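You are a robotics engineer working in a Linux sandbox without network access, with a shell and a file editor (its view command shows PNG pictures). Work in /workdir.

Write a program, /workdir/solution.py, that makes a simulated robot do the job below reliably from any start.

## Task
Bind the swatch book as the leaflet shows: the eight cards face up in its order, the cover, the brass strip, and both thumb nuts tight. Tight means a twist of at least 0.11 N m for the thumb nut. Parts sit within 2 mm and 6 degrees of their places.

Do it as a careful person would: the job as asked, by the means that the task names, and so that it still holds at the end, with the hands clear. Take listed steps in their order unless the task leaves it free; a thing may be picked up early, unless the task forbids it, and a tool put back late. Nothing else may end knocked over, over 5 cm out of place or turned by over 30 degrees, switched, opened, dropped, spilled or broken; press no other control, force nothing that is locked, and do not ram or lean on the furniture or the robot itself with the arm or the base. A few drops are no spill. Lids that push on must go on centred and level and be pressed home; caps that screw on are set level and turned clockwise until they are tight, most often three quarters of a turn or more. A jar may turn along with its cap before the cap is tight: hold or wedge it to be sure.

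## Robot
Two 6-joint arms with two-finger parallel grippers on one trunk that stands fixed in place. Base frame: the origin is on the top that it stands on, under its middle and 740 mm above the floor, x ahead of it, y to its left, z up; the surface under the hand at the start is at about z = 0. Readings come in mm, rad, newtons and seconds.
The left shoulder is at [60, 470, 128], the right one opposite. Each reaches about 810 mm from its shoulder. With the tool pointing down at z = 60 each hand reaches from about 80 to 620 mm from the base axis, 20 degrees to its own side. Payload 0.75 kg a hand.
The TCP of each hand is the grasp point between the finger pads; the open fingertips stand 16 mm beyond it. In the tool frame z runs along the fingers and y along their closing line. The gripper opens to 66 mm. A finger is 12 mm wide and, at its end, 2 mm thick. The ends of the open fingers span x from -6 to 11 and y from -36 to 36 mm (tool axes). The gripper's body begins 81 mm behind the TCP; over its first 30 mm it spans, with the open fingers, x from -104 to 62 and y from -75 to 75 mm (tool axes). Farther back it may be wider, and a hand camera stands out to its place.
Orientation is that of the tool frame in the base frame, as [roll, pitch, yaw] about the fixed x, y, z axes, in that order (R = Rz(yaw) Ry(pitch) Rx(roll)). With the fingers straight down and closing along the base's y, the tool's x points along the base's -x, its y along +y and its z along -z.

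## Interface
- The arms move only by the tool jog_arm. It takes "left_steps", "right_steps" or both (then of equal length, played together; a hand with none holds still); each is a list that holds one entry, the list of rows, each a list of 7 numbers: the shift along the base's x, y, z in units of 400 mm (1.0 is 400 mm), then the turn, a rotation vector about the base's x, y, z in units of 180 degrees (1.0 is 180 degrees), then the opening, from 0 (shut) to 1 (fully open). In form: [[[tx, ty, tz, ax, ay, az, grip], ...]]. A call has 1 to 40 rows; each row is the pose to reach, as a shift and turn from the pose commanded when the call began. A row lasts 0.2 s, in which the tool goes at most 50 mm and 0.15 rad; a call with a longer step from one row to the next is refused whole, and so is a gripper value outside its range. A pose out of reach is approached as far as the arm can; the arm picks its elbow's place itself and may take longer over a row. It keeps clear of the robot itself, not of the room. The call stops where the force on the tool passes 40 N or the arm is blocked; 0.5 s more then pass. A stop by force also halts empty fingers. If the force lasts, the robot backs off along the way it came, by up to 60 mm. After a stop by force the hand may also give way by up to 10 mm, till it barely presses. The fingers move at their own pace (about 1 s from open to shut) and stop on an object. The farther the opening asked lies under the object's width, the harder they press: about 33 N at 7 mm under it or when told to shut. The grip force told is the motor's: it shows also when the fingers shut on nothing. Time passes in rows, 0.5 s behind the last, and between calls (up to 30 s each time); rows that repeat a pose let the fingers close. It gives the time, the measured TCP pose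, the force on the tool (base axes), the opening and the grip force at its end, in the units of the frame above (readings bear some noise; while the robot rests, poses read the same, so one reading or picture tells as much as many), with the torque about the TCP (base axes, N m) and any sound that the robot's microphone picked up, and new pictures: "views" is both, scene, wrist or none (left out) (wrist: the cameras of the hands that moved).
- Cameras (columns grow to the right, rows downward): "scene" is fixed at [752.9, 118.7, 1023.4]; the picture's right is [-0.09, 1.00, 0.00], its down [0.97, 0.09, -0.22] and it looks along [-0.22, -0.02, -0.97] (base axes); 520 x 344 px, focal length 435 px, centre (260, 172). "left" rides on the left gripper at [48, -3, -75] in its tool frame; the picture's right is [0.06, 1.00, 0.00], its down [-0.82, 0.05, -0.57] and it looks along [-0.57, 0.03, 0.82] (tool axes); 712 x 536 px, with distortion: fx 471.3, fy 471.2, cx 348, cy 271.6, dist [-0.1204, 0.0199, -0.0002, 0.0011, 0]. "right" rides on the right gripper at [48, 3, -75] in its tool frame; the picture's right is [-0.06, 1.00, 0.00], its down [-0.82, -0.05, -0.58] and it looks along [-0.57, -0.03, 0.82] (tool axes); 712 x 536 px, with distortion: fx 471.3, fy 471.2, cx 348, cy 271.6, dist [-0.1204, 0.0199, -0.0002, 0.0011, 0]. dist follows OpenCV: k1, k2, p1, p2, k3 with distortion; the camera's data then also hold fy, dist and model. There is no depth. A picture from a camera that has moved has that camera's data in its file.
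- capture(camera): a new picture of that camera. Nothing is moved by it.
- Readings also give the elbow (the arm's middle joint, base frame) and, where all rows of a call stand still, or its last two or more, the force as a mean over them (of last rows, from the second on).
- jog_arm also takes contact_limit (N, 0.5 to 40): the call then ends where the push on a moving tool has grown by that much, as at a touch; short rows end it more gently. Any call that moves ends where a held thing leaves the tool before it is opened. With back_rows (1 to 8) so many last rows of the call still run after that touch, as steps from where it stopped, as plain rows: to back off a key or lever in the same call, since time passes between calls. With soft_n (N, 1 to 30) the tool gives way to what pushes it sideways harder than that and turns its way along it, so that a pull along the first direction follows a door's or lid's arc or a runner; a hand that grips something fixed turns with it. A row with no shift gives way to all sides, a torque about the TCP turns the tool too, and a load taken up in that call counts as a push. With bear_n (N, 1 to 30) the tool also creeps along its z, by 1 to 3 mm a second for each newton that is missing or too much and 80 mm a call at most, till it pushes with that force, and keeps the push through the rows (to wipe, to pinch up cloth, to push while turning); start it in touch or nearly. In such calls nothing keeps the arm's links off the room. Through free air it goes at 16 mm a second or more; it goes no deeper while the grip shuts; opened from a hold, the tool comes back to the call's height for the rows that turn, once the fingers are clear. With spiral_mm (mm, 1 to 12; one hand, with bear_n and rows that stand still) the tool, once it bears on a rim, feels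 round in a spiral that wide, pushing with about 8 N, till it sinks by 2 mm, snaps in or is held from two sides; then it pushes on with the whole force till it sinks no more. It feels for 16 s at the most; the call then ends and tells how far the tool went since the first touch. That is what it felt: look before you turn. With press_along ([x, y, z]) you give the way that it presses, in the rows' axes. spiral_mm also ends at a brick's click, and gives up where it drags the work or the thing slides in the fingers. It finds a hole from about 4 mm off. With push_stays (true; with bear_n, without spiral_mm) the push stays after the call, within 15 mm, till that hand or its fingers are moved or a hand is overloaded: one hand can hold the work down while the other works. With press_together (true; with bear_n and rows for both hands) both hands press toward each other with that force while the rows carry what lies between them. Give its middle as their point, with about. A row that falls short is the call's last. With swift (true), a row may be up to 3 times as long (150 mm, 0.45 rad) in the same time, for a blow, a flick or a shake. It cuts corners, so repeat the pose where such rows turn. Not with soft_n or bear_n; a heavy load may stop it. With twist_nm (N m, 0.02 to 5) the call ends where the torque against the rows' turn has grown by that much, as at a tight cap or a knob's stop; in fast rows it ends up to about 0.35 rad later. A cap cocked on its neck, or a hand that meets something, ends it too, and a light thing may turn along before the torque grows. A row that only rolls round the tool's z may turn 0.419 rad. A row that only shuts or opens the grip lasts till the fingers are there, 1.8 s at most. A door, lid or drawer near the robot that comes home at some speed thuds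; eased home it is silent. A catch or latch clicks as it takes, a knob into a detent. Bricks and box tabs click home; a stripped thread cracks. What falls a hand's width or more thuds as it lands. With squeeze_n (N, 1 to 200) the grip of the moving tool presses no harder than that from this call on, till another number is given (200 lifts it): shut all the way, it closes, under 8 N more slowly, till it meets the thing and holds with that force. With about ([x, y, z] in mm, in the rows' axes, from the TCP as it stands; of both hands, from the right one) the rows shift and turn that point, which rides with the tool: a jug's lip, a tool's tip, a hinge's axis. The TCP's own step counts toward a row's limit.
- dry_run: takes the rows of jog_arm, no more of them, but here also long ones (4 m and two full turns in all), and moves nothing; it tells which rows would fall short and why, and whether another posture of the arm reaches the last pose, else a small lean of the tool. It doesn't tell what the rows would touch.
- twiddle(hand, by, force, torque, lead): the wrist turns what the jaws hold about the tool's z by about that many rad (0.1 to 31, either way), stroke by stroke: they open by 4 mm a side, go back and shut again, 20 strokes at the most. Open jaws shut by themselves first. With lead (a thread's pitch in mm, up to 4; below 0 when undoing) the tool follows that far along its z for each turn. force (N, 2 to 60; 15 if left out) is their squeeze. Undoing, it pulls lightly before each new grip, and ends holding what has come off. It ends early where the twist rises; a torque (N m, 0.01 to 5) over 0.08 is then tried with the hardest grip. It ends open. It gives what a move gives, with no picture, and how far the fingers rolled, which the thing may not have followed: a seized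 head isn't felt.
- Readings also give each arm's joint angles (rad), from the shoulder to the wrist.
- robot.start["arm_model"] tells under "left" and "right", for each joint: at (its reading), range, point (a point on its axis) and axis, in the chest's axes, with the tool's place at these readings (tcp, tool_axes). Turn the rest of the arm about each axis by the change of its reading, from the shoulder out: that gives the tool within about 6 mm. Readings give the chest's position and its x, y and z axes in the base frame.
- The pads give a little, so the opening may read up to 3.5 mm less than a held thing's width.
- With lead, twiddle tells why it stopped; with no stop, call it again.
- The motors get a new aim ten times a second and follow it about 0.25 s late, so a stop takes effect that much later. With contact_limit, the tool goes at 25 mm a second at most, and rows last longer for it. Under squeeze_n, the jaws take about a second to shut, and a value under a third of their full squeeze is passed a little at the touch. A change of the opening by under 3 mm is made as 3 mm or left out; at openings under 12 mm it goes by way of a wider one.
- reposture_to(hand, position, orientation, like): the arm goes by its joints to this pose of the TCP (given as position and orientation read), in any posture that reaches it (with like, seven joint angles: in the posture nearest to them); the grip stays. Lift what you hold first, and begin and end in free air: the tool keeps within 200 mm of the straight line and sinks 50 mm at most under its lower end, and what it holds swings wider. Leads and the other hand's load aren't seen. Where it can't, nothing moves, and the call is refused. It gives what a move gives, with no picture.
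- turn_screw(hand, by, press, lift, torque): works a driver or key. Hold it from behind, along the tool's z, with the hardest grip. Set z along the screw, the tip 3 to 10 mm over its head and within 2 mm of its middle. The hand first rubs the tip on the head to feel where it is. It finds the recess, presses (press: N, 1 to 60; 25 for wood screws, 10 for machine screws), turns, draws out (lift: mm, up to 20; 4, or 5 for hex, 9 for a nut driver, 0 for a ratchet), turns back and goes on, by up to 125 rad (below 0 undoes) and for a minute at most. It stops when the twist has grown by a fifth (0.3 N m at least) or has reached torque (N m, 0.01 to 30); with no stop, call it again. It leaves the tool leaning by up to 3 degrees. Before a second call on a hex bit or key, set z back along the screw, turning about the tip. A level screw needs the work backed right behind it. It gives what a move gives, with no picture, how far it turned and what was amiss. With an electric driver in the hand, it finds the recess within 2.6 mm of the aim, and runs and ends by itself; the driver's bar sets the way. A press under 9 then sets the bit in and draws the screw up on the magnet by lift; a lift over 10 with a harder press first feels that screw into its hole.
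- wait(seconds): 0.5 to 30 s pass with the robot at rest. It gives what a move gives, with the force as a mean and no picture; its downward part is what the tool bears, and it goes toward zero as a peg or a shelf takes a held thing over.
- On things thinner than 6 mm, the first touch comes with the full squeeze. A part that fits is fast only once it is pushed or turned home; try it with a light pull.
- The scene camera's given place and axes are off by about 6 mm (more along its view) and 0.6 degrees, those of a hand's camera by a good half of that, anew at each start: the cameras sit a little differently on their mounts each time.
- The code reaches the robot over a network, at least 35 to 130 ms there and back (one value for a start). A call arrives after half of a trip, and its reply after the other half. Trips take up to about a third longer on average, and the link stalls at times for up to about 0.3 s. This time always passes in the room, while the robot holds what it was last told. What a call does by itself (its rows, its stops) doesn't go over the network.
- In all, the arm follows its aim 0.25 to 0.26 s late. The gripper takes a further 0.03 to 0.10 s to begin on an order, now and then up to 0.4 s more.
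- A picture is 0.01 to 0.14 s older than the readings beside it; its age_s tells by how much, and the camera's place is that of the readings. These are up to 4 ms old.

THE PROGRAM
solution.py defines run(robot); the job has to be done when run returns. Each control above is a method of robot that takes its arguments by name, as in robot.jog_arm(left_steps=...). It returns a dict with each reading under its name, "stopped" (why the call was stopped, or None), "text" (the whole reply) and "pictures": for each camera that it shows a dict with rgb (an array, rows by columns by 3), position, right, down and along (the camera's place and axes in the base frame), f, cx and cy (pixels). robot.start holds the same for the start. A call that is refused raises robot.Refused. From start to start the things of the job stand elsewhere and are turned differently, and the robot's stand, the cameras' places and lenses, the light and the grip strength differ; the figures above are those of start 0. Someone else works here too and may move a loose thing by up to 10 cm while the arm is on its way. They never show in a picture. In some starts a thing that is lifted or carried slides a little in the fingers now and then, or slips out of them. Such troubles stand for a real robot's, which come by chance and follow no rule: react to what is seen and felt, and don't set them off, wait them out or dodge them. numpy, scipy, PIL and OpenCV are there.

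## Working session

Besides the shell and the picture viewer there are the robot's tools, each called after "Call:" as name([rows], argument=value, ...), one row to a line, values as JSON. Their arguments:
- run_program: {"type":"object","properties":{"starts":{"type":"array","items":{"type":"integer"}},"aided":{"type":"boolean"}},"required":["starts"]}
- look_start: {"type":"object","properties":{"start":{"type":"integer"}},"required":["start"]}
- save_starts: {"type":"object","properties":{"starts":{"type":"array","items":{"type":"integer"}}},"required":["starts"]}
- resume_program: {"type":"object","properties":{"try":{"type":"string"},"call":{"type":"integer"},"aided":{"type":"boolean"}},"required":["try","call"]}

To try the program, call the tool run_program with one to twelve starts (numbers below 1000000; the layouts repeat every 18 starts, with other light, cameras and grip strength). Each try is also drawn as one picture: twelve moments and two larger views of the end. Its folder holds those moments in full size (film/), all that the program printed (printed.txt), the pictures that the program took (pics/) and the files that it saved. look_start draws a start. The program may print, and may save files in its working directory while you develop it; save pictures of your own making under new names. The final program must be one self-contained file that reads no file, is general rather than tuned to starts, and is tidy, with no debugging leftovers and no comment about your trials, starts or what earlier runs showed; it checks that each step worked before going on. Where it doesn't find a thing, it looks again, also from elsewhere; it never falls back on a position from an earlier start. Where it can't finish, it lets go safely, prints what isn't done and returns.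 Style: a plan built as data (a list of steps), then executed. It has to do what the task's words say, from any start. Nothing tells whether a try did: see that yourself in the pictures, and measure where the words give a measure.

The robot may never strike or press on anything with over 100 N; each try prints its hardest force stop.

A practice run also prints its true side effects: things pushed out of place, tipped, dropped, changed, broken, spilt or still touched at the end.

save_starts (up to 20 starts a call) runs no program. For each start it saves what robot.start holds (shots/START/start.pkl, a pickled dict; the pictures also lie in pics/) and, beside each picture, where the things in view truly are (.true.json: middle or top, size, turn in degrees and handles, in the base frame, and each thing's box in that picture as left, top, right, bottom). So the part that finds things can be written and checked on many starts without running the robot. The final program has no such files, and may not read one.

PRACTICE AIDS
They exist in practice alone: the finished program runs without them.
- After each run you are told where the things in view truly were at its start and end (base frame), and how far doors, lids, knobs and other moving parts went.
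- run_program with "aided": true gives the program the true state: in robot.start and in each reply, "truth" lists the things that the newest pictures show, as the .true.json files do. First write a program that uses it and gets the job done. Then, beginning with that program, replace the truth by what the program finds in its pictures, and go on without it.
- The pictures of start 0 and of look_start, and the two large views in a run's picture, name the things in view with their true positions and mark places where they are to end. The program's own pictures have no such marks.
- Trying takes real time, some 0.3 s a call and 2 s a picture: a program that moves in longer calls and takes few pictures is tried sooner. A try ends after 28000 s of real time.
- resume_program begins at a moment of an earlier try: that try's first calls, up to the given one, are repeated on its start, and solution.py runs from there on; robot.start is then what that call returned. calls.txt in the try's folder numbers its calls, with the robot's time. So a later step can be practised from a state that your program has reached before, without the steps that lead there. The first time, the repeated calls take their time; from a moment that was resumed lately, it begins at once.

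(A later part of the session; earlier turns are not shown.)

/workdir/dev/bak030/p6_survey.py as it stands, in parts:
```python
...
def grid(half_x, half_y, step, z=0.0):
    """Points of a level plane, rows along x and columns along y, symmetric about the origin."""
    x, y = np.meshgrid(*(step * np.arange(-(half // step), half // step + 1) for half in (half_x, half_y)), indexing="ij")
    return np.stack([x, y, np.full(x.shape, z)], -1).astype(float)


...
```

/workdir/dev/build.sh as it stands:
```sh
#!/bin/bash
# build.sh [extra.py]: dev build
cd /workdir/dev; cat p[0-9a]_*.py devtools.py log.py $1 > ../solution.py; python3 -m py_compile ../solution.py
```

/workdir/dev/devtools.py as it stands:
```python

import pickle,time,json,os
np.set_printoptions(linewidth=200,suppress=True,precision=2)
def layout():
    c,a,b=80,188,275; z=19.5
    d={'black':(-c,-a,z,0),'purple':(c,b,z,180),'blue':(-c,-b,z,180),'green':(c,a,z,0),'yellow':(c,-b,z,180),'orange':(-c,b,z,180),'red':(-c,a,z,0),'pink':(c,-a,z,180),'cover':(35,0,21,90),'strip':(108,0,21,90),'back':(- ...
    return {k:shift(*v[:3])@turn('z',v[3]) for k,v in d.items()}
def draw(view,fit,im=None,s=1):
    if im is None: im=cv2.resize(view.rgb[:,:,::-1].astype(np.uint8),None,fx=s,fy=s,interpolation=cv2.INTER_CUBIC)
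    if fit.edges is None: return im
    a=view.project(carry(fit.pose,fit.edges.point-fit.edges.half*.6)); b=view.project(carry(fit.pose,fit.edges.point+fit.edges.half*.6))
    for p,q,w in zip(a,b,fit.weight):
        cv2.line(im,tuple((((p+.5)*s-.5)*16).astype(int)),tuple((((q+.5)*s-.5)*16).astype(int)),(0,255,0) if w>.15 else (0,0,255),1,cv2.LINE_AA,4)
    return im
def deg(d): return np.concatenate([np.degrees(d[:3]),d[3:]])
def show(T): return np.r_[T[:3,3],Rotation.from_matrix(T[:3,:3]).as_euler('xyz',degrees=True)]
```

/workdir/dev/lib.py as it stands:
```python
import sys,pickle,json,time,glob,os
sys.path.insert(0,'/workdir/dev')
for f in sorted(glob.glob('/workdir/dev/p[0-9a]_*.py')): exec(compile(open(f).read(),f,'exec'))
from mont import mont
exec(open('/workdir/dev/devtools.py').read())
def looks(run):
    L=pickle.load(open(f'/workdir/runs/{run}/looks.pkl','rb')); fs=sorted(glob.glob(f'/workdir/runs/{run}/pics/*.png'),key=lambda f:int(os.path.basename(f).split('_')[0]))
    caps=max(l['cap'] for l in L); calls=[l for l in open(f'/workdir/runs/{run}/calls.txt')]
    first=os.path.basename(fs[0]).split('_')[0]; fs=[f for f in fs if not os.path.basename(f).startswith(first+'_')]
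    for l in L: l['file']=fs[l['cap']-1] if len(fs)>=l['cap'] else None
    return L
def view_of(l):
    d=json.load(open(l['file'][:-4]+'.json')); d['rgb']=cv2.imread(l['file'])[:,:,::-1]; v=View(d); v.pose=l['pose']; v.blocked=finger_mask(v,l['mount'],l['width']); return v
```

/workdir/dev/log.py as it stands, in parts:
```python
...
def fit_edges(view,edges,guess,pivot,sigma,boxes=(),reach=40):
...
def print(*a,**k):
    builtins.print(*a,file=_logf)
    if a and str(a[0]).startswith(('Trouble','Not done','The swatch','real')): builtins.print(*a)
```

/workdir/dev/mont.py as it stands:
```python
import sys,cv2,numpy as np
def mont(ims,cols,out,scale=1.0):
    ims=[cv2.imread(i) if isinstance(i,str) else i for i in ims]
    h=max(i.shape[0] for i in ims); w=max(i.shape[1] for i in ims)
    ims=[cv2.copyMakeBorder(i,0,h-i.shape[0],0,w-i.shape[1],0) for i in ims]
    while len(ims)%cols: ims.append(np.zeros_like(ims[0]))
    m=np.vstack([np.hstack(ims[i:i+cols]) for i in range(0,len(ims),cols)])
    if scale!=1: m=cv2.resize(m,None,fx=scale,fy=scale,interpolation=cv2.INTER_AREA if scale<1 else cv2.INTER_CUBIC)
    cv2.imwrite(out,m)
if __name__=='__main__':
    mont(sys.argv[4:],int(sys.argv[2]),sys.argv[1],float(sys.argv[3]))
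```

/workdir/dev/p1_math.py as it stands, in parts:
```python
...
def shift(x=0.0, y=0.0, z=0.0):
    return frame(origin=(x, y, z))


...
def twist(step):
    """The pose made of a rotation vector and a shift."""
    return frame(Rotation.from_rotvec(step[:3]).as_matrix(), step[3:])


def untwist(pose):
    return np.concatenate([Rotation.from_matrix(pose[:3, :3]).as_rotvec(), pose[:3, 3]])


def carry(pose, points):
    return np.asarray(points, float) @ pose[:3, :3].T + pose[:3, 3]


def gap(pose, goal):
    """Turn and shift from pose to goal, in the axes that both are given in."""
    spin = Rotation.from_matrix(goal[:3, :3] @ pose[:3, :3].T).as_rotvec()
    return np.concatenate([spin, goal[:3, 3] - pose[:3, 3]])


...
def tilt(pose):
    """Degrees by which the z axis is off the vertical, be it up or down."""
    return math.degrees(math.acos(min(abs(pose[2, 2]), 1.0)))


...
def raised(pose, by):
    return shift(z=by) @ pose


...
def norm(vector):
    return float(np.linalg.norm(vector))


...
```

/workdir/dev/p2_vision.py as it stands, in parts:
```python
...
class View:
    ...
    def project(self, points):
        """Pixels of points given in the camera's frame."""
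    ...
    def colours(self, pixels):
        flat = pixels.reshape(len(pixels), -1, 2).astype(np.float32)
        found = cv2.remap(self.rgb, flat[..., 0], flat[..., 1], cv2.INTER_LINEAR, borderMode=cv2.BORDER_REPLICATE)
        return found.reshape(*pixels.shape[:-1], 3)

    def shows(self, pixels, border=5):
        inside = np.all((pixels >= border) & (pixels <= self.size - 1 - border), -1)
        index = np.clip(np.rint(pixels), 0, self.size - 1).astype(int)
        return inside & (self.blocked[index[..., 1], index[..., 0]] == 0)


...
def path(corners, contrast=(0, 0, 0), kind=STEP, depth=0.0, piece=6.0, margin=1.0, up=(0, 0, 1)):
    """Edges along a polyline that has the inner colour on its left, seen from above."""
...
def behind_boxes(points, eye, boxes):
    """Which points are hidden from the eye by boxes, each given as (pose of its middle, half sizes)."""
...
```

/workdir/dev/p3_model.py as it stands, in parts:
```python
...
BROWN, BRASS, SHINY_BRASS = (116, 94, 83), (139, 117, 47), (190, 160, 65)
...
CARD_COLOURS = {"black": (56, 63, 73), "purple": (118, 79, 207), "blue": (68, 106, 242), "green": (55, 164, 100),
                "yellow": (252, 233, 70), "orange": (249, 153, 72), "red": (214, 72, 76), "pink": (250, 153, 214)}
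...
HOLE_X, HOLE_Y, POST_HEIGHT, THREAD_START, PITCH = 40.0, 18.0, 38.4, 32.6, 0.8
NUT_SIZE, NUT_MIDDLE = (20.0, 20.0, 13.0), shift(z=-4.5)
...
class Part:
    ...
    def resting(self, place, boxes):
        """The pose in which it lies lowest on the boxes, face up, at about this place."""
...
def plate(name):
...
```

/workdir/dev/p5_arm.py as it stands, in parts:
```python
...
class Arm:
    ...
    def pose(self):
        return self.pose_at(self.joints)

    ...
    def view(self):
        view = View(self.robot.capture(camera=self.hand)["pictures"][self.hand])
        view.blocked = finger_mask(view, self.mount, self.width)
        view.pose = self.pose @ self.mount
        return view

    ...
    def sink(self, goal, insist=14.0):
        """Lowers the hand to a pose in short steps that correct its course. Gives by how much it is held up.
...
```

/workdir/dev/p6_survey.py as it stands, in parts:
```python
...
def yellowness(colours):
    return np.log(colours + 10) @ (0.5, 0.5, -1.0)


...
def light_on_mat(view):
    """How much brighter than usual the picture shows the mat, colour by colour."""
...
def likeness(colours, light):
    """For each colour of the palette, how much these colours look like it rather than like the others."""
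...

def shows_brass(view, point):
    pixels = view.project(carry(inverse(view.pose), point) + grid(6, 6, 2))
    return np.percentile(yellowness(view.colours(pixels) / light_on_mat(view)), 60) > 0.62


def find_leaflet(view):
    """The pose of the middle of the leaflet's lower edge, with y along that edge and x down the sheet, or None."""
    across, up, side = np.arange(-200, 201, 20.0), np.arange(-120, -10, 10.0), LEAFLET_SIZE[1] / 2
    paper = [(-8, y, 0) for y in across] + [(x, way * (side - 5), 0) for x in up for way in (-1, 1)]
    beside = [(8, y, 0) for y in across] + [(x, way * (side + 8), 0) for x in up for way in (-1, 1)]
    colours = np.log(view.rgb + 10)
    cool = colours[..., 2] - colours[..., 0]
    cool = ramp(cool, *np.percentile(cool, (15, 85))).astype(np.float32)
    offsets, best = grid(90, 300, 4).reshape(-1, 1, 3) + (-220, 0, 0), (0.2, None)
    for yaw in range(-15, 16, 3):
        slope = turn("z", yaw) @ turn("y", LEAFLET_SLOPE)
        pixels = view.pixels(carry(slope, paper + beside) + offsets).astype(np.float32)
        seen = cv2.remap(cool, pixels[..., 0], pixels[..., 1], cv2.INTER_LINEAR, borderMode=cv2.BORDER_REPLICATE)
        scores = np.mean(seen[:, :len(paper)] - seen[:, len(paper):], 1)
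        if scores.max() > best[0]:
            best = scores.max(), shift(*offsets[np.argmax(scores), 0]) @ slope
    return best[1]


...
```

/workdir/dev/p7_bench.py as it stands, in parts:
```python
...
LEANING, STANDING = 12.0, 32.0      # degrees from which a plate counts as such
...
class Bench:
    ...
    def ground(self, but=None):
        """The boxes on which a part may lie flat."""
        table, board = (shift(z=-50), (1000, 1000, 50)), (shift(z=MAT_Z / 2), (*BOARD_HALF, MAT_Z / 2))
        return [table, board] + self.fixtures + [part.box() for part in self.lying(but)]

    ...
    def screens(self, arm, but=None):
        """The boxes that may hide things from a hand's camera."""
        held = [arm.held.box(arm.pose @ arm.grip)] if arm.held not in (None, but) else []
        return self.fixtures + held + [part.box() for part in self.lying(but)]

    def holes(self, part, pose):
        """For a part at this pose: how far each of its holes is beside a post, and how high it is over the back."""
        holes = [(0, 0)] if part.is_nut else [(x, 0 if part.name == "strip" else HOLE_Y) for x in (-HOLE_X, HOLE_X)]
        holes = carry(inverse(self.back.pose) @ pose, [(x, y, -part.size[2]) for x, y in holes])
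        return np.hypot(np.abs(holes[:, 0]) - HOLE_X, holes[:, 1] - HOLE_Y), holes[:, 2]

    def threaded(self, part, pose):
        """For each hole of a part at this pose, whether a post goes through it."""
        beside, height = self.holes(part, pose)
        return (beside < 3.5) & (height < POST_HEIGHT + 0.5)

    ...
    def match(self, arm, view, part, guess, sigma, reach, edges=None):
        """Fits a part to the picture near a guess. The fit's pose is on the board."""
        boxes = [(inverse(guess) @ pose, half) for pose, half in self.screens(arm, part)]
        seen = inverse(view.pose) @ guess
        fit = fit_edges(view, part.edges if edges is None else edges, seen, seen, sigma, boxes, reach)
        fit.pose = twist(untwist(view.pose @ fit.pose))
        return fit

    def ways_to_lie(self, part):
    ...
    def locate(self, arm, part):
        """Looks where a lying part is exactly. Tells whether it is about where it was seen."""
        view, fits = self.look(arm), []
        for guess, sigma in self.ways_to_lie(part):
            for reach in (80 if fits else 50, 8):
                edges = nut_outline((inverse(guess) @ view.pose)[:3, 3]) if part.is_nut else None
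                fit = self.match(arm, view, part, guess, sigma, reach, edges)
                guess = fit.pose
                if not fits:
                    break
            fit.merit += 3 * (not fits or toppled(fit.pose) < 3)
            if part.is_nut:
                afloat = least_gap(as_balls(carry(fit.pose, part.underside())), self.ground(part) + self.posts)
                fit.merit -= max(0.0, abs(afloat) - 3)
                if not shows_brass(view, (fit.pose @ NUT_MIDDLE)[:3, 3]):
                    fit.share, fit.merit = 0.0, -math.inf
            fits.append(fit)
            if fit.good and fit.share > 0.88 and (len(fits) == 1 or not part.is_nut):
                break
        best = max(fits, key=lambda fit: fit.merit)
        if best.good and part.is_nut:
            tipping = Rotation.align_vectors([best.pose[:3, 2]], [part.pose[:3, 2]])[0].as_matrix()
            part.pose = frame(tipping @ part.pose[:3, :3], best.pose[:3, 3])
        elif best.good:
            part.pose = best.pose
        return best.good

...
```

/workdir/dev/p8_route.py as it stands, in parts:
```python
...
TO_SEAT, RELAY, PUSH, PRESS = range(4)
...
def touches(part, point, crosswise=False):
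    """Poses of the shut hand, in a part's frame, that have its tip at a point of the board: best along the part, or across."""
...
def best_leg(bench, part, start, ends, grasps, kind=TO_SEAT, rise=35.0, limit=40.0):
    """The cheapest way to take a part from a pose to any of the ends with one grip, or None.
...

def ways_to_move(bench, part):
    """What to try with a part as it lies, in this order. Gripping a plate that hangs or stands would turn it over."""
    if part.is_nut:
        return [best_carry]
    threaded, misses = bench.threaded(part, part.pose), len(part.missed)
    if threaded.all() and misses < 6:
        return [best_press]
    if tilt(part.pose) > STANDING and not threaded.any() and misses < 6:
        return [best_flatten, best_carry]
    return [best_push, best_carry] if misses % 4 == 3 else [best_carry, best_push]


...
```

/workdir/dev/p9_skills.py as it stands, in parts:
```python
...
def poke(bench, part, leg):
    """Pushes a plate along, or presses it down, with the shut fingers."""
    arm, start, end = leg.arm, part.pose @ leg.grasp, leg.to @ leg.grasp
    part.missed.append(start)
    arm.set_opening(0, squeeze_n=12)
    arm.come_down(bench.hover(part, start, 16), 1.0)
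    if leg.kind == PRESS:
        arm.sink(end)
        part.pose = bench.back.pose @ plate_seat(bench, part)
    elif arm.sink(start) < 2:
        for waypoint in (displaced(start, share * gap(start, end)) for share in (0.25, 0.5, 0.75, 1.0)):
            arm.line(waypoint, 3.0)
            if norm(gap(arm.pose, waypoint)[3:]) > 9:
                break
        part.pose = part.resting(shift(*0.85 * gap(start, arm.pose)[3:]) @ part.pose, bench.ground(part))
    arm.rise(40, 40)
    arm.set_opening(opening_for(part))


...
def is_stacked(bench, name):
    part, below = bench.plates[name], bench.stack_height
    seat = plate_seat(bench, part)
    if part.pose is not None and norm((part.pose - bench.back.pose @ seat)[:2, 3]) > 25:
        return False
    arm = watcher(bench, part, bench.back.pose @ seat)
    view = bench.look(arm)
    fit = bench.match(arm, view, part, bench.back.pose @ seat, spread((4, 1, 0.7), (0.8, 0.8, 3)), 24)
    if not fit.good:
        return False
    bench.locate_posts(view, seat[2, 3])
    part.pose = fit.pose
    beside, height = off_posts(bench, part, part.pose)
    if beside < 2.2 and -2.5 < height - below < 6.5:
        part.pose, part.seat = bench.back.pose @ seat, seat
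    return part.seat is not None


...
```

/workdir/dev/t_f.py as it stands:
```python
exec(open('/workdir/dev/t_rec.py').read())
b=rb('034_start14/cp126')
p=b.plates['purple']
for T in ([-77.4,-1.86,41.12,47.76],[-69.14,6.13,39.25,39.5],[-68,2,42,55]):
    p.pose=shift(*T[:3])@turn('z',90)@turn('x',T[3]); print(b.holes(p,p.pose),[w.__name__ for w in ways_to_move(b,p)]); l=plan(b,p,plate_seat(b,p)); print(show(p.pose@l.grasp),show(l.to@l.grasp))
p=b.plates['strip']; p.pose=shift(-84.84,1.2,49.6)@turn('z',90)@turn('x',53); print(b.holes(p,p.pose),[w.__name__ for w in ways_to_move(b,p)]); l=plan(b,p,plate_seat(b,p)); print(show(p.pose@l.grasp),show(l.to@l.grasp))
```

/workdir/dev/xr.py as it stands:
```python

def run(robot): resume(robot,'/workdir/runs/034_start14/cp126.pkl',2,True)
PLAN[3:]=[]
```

View /workdir/runs/036_start14/film.png

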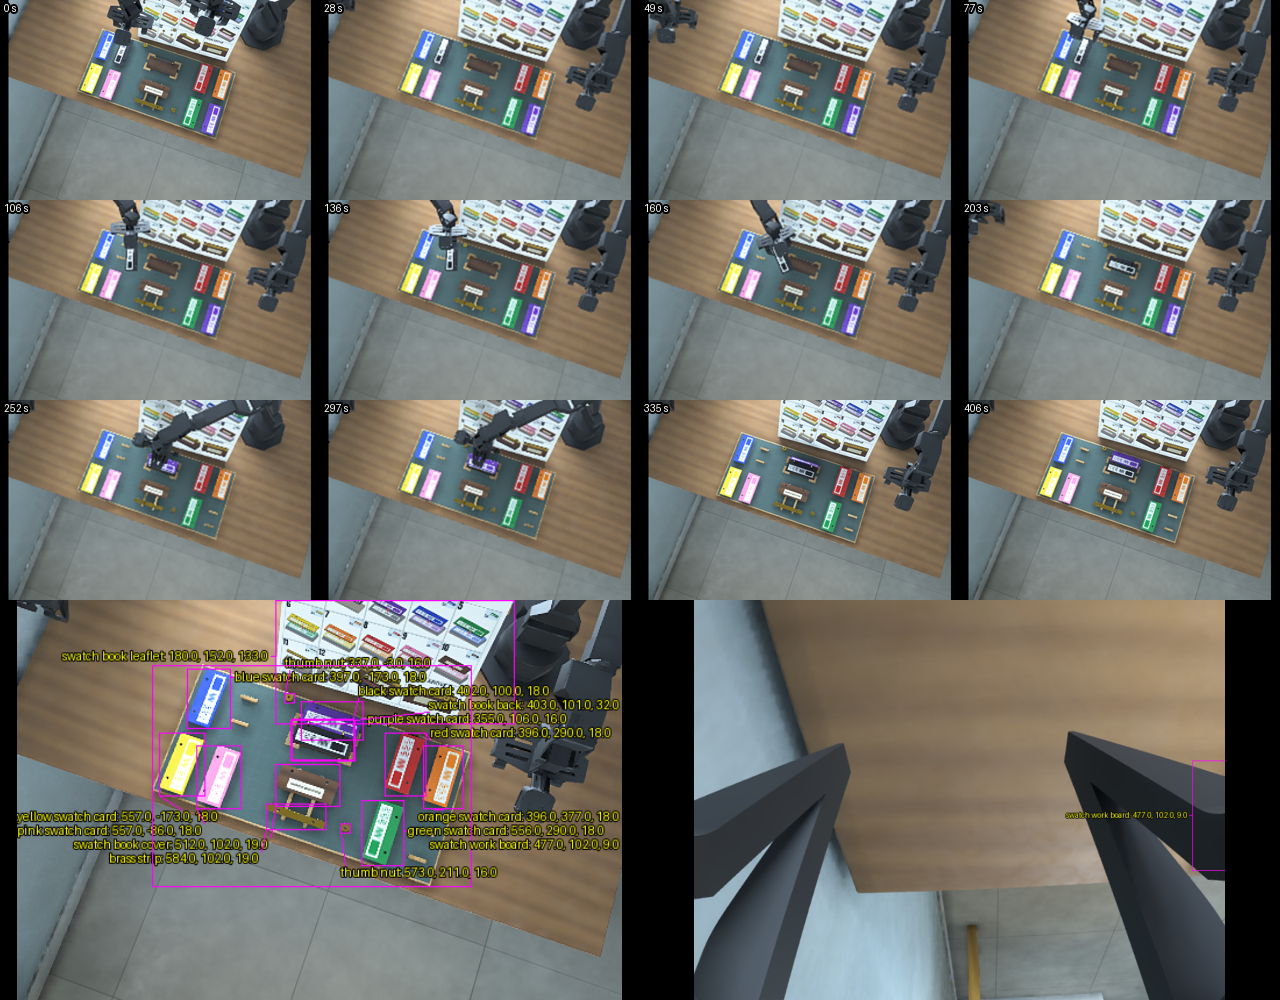

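```bash
cd /workdir/dev; cat >> p6_survey.py <<'EOF'


def shows_colour(view, part, pose):
    """Whether the band that has a plate's holes is of its own colour rather than another plate's."""
    pixels = view.pixels(carry(pose @ shift(y=16), grid(60, 6, 3)))
    if part.name == "strip" or view.shows(pixels).sum() < 10:
        return True
    odds = likeness(np.median(view.colours(pixels)[view.shows(pixels)], 0), light_on_mat(view))
    return odds[part.colour] >= max(odds[colour] for colour in (BROWN, *CARD_COLOURS.values()))
EOF
cat > t_col.py <<'EOF'
exec(open('/workdir/dev/lib.py').read())
import collections
res=collections.defaultdict(list)
for run in sorted(os.path.basename(d) for d in glob.glob('/workdir/runs/03[0-46]_*')):
    try: L=looks(run)
    except Exception as e: print(run,e); continue
    for i,l in enumerate(L[:-1]):
        if l['file'] is None: continue
        nxt=L[i+1]['parts']
        if l['who'][0]=='is_stacked': names=[n for n,(P,S) in nxt.items() if S is not None and l['parts'][n][1] is None]
        elif l['who'][0]=='locate': names=[n for n,(P,S) in nxt.items() if P is not None and l['parts'][n][0] is not None and 0<norm((P-l['parts'][n][0])[:3,3]) and S is None]
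        else: continue
        if len(names)!=1 or names[0] not in CARD_COLOURS and names[0]!='cover': continue
        n=names[0]; P=nxt[n][0]; v=view_of(l); p=plate(n)
        px=v.pixels(carry(P@shift(y=16),grid(60,6,3))); ok=v.shows(px)
        if ok.sum()<10: continue
        c=np.median(v.colours(px)[ok],0); li=light_on_mat(v); o=likeness(c,li)
        m=np.log(o[p.colour]+1e-300)-np.log(max(o[k] for k in (BROWN,*CARD_COLOURS.values()) if k!=p.colour)+1e-300)
        res[n].append((round(float(m),1),run,l['n'],l['who'][0],(c/li).round().tolist(),li.round(2).tolist()))
for n,r in res.items():
    r.sort(); print(n,len(r),'median',r[len(r)//2][0]); [print('    ',x) for x in r[:4]]
EOF
time python3 t_col.py
```

```text
black 71 median 12.7
     (11.3, '032_start14', 19, 'is_stacked', [56.0, 60.0, 67.0], [0.74, 0.79, 0.81])
     (11.6, '032_start12', 20, 'locate', [67.0, 74.0, 83.0], [0.85, 0.86, 0.89])
     (11.6, '032_start14', 9, 'locate', [64.0, 70.0, 80.0], [0.73, 0.79, 0.81])
     (11.6, '033_start22', 19, 'locate', [63.0, 69.0, 78.0], [1.0, 1.07, 1.1])
purple 71 median 29.2
     (-25.6, '036_start14', 7, 'locate', [52.0, 56.0, 64.0], [0.74, 0.77, 0.77])
     (23.3, '032_start21', 31, 'is_stacked', [99.0, 65.0, 172.0], [1.22, 1.25, 1.2])
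     (24.8, '033_start22', 35, 'is_stacked', [107.0, 69.0, 179.0], [1.12, 1.14, 1.17])
     (26.9, '030_start22', 17, 'locate', [121.0, 81.0, 208.0], [0.98, 0.98, 1.01])
blue 61 median 37.2
     (11.9, '030_start25', 23, 'locate', [79.0, 108.0, 165.0], [1.42, 1.5, 1.54])
     (19.3, '032_start1', 38, 'locate', [73.0, 100.0, 175.0], [1.34, 1.39, 1.46])
     (19.7, '032_start1', 42, 'locate', [67.0, 93.0, 166.0], [1.41, 1.48, 1.53])
     (24.7, '032_start24', 25, 'locate', [68.0, 95.0, 187.0], [1.15, 1.2, 1.23])
green 52 median 48.4
     (40.7, '032_start1', 55, 'locate', [59.0, 157.0, 101.0], [0.96, 0.99, 1.03])
     (41.9, '032_start1', 56, 'locate', [59.0, 159.0, 101.0], [0.87, 0.89, 0.94])
     (43.3, '032_start24', 39, 'locate', [50.0, 142.0, 89.0], [1.35, 1.44, 1.44])
     (44.0, '032_start1', 54, 'locate', [61.0, 167.0, 105.0], [0.91, 0.92, 0.97])
yellow 94 median 14.3
     (-0.5, '030_start25', 42, 'locate', [172.0, 162.0, 99.0], [1.48, 1.57, 1.61])
     (2.3, '032_start24', 51, 'locate', [197.0, 186.0, 90.0], [1.2, 1.24, 1.25])
     (2.7, '033_start22', 58, 'locate', [213.0, 197.0, 94.0], [1.15, 1.24, 1.28])
     (2.8, '030_start24', 43, 'locate', [199.0, 187.0, 89.0], [1.12, 1.16, 1.18])
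orange 57 median 13.9
     (7.1, '032_start24', 64, 'is_stacked', [187.0, 115.0, 57.0], [1.33, 1.41, 1.41])
     (8.1, '033_start22', 73, 'is_stacked', [188.0, 118.0, 57.0], [1.36, 1.39, 1.41])
     (8.1, '033_start27', 60, 'is_stacked', [180.0, 104.0, 46.0], [1.34, 1.44, 1.43])
     (9.1, '033_start20', 67, 'is_stacked', [198.0, 115.0, 50.0], [1.28, 1.39, 1.41])
red 75 median 38.0
     (-37.3, '034_start12', 108, 'locate', [178.0, 174.0, 164.0], [1.04, 1.1, 1.11])
     (31.2, '032_start1', 88, 'locate', [203.0, 69.0, 70.0], [1.0, 1.03, 1.07])
     (34.3, '030_start20', 64, 'locate', [210.0, 69.0, 71.0], [1.06, 1.13, 1.15])
     (34.8, '032_start21', 78, 'locate', [204.0, 67.0, 70.0], [1.07, 1.1, 1.05])
pink 107 median 13.3
     (5.0, '030_start25', 68, 'locate', [177.0, 146.0, 162.0], [1.44, 1.53, 1.57])
     (5.3, '032_start1', 100, 'locate', [171.0, 130.0, 159.0], [1.49, 1.55, 1.61])
     (6.1, '030_start25', 65, 'locate', [178.0, 136.0, 163.0], [1.43, 1.52, 1.56])
     (6.5, '030_start25', 64, 'locate', [181.0, 140.0, 166.0], [1.41, 1.5, 1.53])
cover 204 median 13.0
     (-8.2, '032_start12', 119, 'locate', [79.0, 92.0, 94.0], [0.77, 0.83, 0.82])
     (-6.3, '032_start12', 109, 'locate', [81.0, 92.0, 92.0], [0.81, 0.85, 0.85])
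     (-5.7, '032_start12', 129, 'locate', [81.0, 90.0, 90.0], [0.77, 0.81, 0.81])
     (-5.5, '032_start12', 104, 'locate', [82.0, 90.0, 92.0], [0.76, 0.81, 0.81])
real	0m30.806s
user	0m17.469s
sys	0m1.229s
```

```bash
cd /workdir/runs; python3 ../dev/mont.py /tmp/m.png 2 0.8 032_start12/o119.jpg 034_start12/o108.jpg; grep -hB3 "put the .* posts t" 033_*/log.txt 031_*/log.txt | grep off_posts | awk '{print $4}' | tr '\n' ' '
```

```text
0.8 2.0 5.3 7.7 10.4 12.5 19.5 17.6 22.2 1.1 2.3 5.7 7.4 10.5 12.4 17.0 17.7 19.6 3.4 2.2 5.7 8.1 10.4 12.7 18.1 17.6 19.3 
```

View /tmp/m.png

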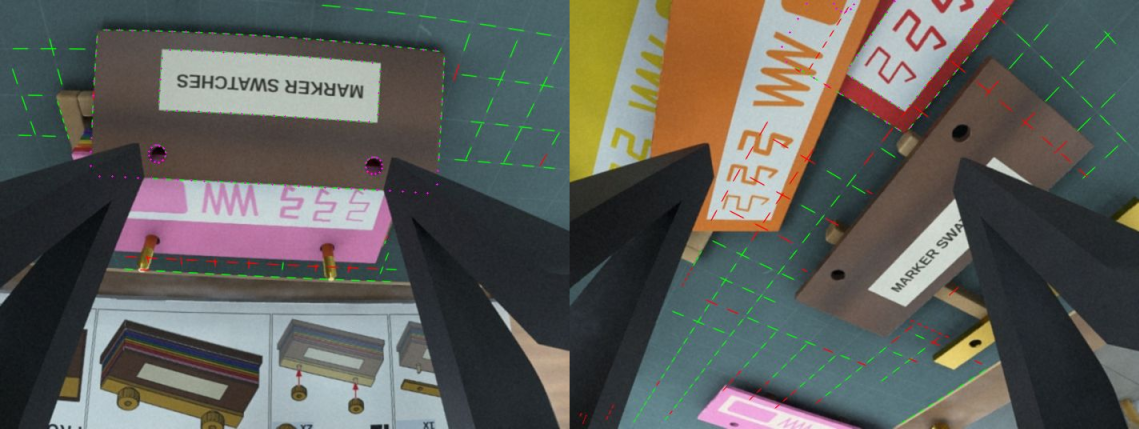

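```bash
cd /workdir/dev; python3 - <<'EOF'
def sub(f,a,b):
    s=open(f).read(); assert s.count(a)==1,(f,a,s.count(a)); open(f,'w').write(s.replace(a,b))
s=open('p6_survey.py').read()
s=s[:s.index('\n\ndef shows_colour')]
a=s[s.index('def shows_brass'):s.index('def find_leaflet')]
s=s.replace(a,'''def shows_colour(view, part, pose, screens):
    """Whether the picture has a part's colour at this pose. On a plate the band with the holes counts."""
    if part.is_nut:
        pixels = view.project(carry(inverse(view.pose) @ pose, NUT_MIDDLE[:3, 3]) + grid(6, 6, 2))
        return np.percentile(yellowness(view.colours(pixels) / light_on_mat(view)), 60) > 0.62
    band = carry(pose @ shift(y=16), grid(60, 6, 3).reshape(-1, 3))
    pixels = view.pixels(band)
    seen = view.shows(pixels) & ~behind_boxes(band + (0, 0, 5), view.pose[:3, 3], screens)
    if part.name == "strip" or seen.sum() < 10:
        return True
    odds = likeness(np.median(view.colours(pixels)[seen], 0), light_on_mat(view))
    return odds[part.colour] >= 0.01 * max(odds[colour] for colour in (BROWN, *CARD_COLOURS.values()))


''')
open('p6_survey.py','w').write(s)
sub('p7_bench.py','''        boxes = [(inverse(guess) @ pose, half) for pose, half in self.screens(arm, part)]
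        seen = inverse(view.pose) @ guess
        fit = fit_edges(view, part.edges if edges is None else edges, seen, seen, sigma, boxes, reach)
        fit.pose = twist(untwist(view.pose @ fit.pose))
        return fit
''','''        seen, screens = inverse(view.pose) @ guess, self.screens(arm, part)
        boxes = [(inverse(guess) @ pose, half) for pose, half in screens]
        fit = fit_edges(view, part.edges if edges is None else edges, seen, seen, sigma, boxes, reach)
        fit.pose = twist(untwist(view.pose @ fit.pose))
        if fit.good and part is not arm.held and not shows_colour(view, part, fit.pose, screens):
            fit.share, fit.merit = 0.0, -math.inf
        return fit
''')
sub('p7_bench.py','''                if not shows_brass(view, (fit.pose @ NUT_MIDDLE)[:3, 3]):
                    fit.share, fit.merit = 0.0, -math.inf
''','')
sub('p7_bench.py','''        best = max(fits, key=lambda fit: fit.merit)
''','''        best = max(fits, key=lambda fit: fit.merit)
''')
sub('p9_skills.py','-2.5 < height - below','-1.6 < height - below')
sub('p9_skills.py','''        part.pose = part.resting(shift(*0.85 * gap(start, arm.pose)[3:]) @ part.pose, bench.ground(part))
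''','''        part.pose = shift(*0.85 * gap(start, arm.pose)[3:]) @ part.pose
''')
sub('p9_skills.py','''        arm.sink(end)
        part.pose = bench''','''        arm.sink(end, insist=9.0)
        part.pose = bench''')
sub('p8_route.py','''def ways_to_move(bench, part):''','''def best_dislodge(bench, part, seat):
    """The way to free a plate whose holes have caught on the posts' tips, by a short push on its end, or None."""
    legs = [best_leg(bench, part, part.pose, [(0.0, part.pose @ shift(-20 * end))],
                     list(touches(part, carry(raised(part.pose, -4), (end * (part.size[0] / 2 + 10), 0, 0)), crosswise=True)), PUSH)
            for end in (-1, 1)]
    return min(filter(None, legs), key=lambda leg: leg.cost, default=None)


def ways_to_move(bench, part):''')
sub('p8_route.py','''    threaded, misses = bench.threaded(part, part.pose), len(part.missed)
    if threaded.all() and misses < 6:
        return [best_press]
    if tilt(part.pose) > STANDING and not threaded.any() and misses < 6:
        return [best_flatten, best_carry]
''','''    (beside, height), misses = bench.holes(part, part.pose), len(part.missed)
    if misses < 6 and bench.threaded(part, part.pose).all():
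        return [best_press]
    if misses < 6 and np.any((beside < 4.5) & (np.abs(height - POST_HEIGHT) < 5)):
        return [best_dislodge, best_carry]
    if misses < 6 and tilt(part.pose) > STANDING and not bench.threaded(part, part.pose).any():
        return [best_flatten, best_carry]
''')
sub('p7_bench.py','return (beside < 3.5) & (height < POST_HEIGHT + 0.5)','return (beside < np.where(height < POST_HEIGHT - 5, 4.0, 1.7)) & (height < POST_HEIGHT - 1)')
EOF
sed -n '/def locate(self/,/return best.good/p' p7_bench.py; python3 t_f.py
```

```text
    def locate(self, arm, part):
        """Looks where a lying part is exactly. Tells whether it is about where it was seen."""
        view, fits = self.look(arm), []
        for guess, sigma in self.ways_to_lie(part):
            for reach in (80 if fits else 50, 8):
                edges = nut_outline((inverse(guess) @ view.pose)[:3, 3]) if part.is_nut else None
                fit = self.match(arm, view, part, guess, sigma, reach, edges)
                guess = fit.pose
                if not fits:
                    break
            fit.merit += 3 * (not fits or toppled(fit.pose) < 3)
            if part.is_nut:
                afloat = least_gap(as_balls(carry(fit.pose, part.underside())), self.ground(part) + self.posts)
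                fit.merit -= max(0.0, abs(afloat) - 3)
            fits.append(fit)
            if fit.good and fit.share > 0.88 and (len(fits) == 1 or not part.is_nut):
                break
        best = max(fits, key=lambda fit: fit.merit)
        if best.good and part.is_nut:
            tipping = Rotation.align_vectors([best.pose[:3, 2]], [part.pose[:3, 2]])[0].as_matrix()
            part.pose = frame(tipping @ part.pose[:3, :3], best.pose[:3, 3])
        elif best.good:
            part.pose = best.pose
        return best.good
(array([2.66, 2.64]), array([35.83, 35.83])) ['best_dislodge', 'best_carry']
   purple [-77.4   -1.86  41.12  47.76   0.    90.  ] -> l c0.1 lean-48 tilt0 off75 s0.76/0.78 P via[-77. -22.] t48 ht0 [  0. -20.   0.] 0.0s
[-74.75  73.14  53.37 180.     0.   180.  ] [-74.75  53.14  53.37 180.     0.   180.  ]
(array([10.91, 10.88]), array([31.85, 31.85])) ['best_flatten', 'best_carry']
   purple [-69.14   6.13  39.25  39.5    0.    90.  ] -> l c0.2 lean-0 tilt0 off-0 s0.84/0.86 P via[-49.   6.] t40 ht0 [ 20.52  -0.   -22.78] 0.0s
[-75.39   3.48  63.65 180.     0.    90.  ] [-54.87   3.48  40.87 180.     0.    90.  ]
(array([13.3 , 13.28]), array([38.37, 38.37])) ['best_flatten', 'best_carry']
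   purple [-68.   2.  42.  55.   0.  90.] -> l c0.8 lean-0 tilt0 off-0 s0.85/0.86 P via[-47.   2.] t55 ht0 [ 20.52  -0.   -28.73] 0.0s
[-72.65  -0.65  67.89 180.     0.    90.  ] [-52.13  -0.65  39.16 180.     0.    90.  ]
(array([5.56, 5.53]), array([30.19, 30.19])) ['best_flatten', 'best_carry']
   strip [-84.84   1.2   49.6   53.     0.    90.  ] -> l c0.1 lean-0 tilt0 off-0 s0.84/0.84 P via[-79.   1.] t53 ht0 [ 6.08 -0.   -7.71] 0.0s
[-86.28  -1.45  70.77 180.     0.    90.  ] [-80.2   -1.45  63.05 180.     0.    90.  ]
```

```bash
cd /workdir/dev; sed -i 's/        if fit.good and part is not arm.held and not shows_colour/        if part is not arm.held and not shows_colour/' p7_bench.py; ./build.sh xr.py
```

```text
(no output)
```

Call:
resume_program(try="034_start14", call=126, aided=true)

```text
start 14: the program ran to its end; ended at 386 s after 81 calls; force stops 0; side effects: none; picture: runs/037_start14/film.png
truly, at the start (base frame, mm): black swatch card middle [380.0, -88.0, 18.0], turned 0.0 degrees; purple swatch card middle [540.0, 375.0, 18.0], turned 180.0 degrees; blue swatch card middle [380.0, -175.0, 18.0], turned 180.0 degrees; green swatch card middle [540.0, 288.0, 18.0], turned 0.0 degrees; yellow swatch card middle [540.0, -175.0, 18.0], turned 180.0 degrees; orange swatch card middle [380.0, 375.0, 18.0], turned 180.0 degrees; red swatch card middle [380.0, 288.0, 18.0], turned 0.0 degrees; pink swatch card middle [540.0, -88.0, 18.0], turned 180.0 degrees; swatch book cover middle [495.0, 100.0, 19.0], turned 90.0 degrees; brass strip middle [568.0, 100.0, 19.0], turned 90.0 degrees; thumb nut middle [557.0, 209.0, 16.0], turned 167.0 degrees; thumb nut middle [320.0, -4.0, 16.0], turned -176.0 degrees; swatch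 book back middle [385.0, 100.0, 32.0], turned 90.0 degrees; swatch book leaflet middle [180.0, 152.0, 133.0], turned 92.0 degrees; swatch work board middle [460.0, 100.0, 9.0], turned 90.0 degrees
truly, at the end (base frame, mm): black swatch card middle [385.0, 100.0, 18.0], turned 90.0 degrees; purple swatch card middle [384.0, 100.0, 21.0], turned 90.0 degrees; blue swatch card middle [380.0, -175.0, 18.0], turned 180.0 degrees; green swatch card middle [540.0, 288.0, 18.0], turned 0.0 degrees; yellow swatch card middle [540.0, -175.0, 18.0], turned 180.0 degrees; orange swatch card middle [380.0, 375.0, 18.0], turned 180.0 degrees; red swatch card middle [380.0, 288.0, 18.0], turned 0.0 degrees; pink swatch card middle [540.0, -88.0, 18.0], turned 180.0 degrees; swatch book cover middle [495.0, 100.0, 19.0], turned 90.0 degrees; brass strip middle [568.0, 100.0, 19.0], turned 90.0 degrees; thumb nut middle [557.0, 209.0, 16.0], turned 167.0 degrees; thumb nut middle [320.0, -4.0, 16.0], turned -176.0 degrees; swatch book leaflet middle [180.0, 152.0, 133.0], turned 92.0 degrees; swatch book back middle [384.0, 100.0, 32.0], turned 90.0 degrees; swatch work board middle [460.0, 100.0, 9.0], turned 90.0 degrees
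```

```bash
cd /workdir/runs; d=$(ls -d 037*); grep -vE "register" $d/log.txt | cut -c1-160 | head -70
```

```text
CHECKPOINT 126 0s before recover
[127 251s] grip 0.0 1.9
survey [('purple', [-76.0, 0.0, 90.0]), ('blue', [-80.0, -275.0, 180.0]), ('green', [80.0, 188.0, 0.0]), ('yellow', [82.0, -275.0, 180.0]), ('orange', [-80.0, 2
CHECKPOINT 135 267s put the purple on the posts t12
== purple P left c0.1 lean-42 off75 from [-76.16   0.15  44.09  41.94   0.    90.  ] via [-76.16 -19.85  44.09  41.94   0.    90.  ]
  o2 match purple r50 122 1.00 d [ 5.86  0.1  -0.04 -1.88 -0.31 -2.39]
  LOCATE purple True [-77.52  -1.73  42.11  47.79   0.1   90.04] top 48 [([-75.0, 5.0, 40.0], 90.0, 48)]
== purple P left c0.1 lean-48 off75 from [-77.52  -1.73  42.11  47.79   0.1   90.04] via [-77.51 -21.72  42.15  47.79   0.1   90.04]
  o3 match purple r50 124 1.00 d [ 0.02 -0.03 -0.02  0.15 -0.17 -0.16]
  LOCATE purple True [-77.53  -1.58  41.88  47.81   0.09  90.  ] top 48 [([-75.0, 5.0, 40.0], 90.0, 48)]
[144 287s] grip 0.0 5.0
[148 294s] come_down left [-0.03 -0.08 -0.12  0.36  0.09 -2.01]
[152 299s] sink left [ 0.06 -0.05 -0.2  -0.4  -0.27  0.25]
[159 316s] poked [-77.57 -19.63  41.71  47.81   0.09  90.  ]
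  o4 match purple r50 28 0.21 d [ 1.91  2.34  6.32 11.49 -5.21  0.81]
== purple S left c3.4 lean-0 off12 from [-56.08  -5.26  21.88   0.82   0.63  98.18] 
  o5 match purple r50 135 0.94 d [-0.27 -0.67  0.21 -0.35  0.27 -0.18]
[168 330s] come_down left [ 0.33  0.23  0.12 -0.35 -0.33 -1.48]
  o6 match purple r50 136 0.95 d [ 0.13  0.03  0.02 -0.06 -0.08  0.08]
[173 336s] sink left [ 0.31  0.4   0.09  0.45  0.21 -0.04]
[174 338s] grip 53.5 10.5
  o7 match purple r40 131 0.97 d [-0.07  0.02 -1.96  0.54  0.32 -0.39]
  o8 match purple r40 131 0.97 d [-0.05  0.    0.02  0.02  0.    0.03]
[185 353s] come_down left [-0.14 -0.1   0.03  0.19 -0.69  1.71]
  o9 match purple r40 132 0.98 d [-0.18 -0.01  0.02 -0.03 -0.   -0.08]
     off_posts 0.61 h 40.1 [ 0.59  0.11 42.4  -0.09 -0.15 -0.02]
[186 353s] sink left [-0.15  0.09  0.02  0.12 -0.55 -0.62]
[189 357s] sink left [0.06 0.29 0.09 0.17 0.24 0.76]
  o10 match purple r40 130 0.96 d [ 0.18  0.1   0.01  0.2  -0.02  0.06]
     off_posts 0.22 h 30.7 [-0.01  0.17 33.01 -0.11  0.15 -0.07]
[196 365s] sink left [ 0.13  0.02 -0.05  0.55  0.13  0.69]
  o11 match purple r24 145 0.98 d [ 0.7   0.21  0.4  -0.12  0.77 -0.35]
  o11 locate_posts r12 56 0.90 d [-0.   -0.    0.15 -0.07  0.3  -0.  ]
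     back [-75.68  -0.33  17.    -0.    -0.    90.13]
     off_posts 0.69 h 2.4 [-0.04  0.47  4.45  0.7   0.21  0.25]
CHECKPOINT 200 371s take the hands clear t105
```

```bash
cd /workdir/dev; ./build.sh drops2.py
```

```text
(no output)
```

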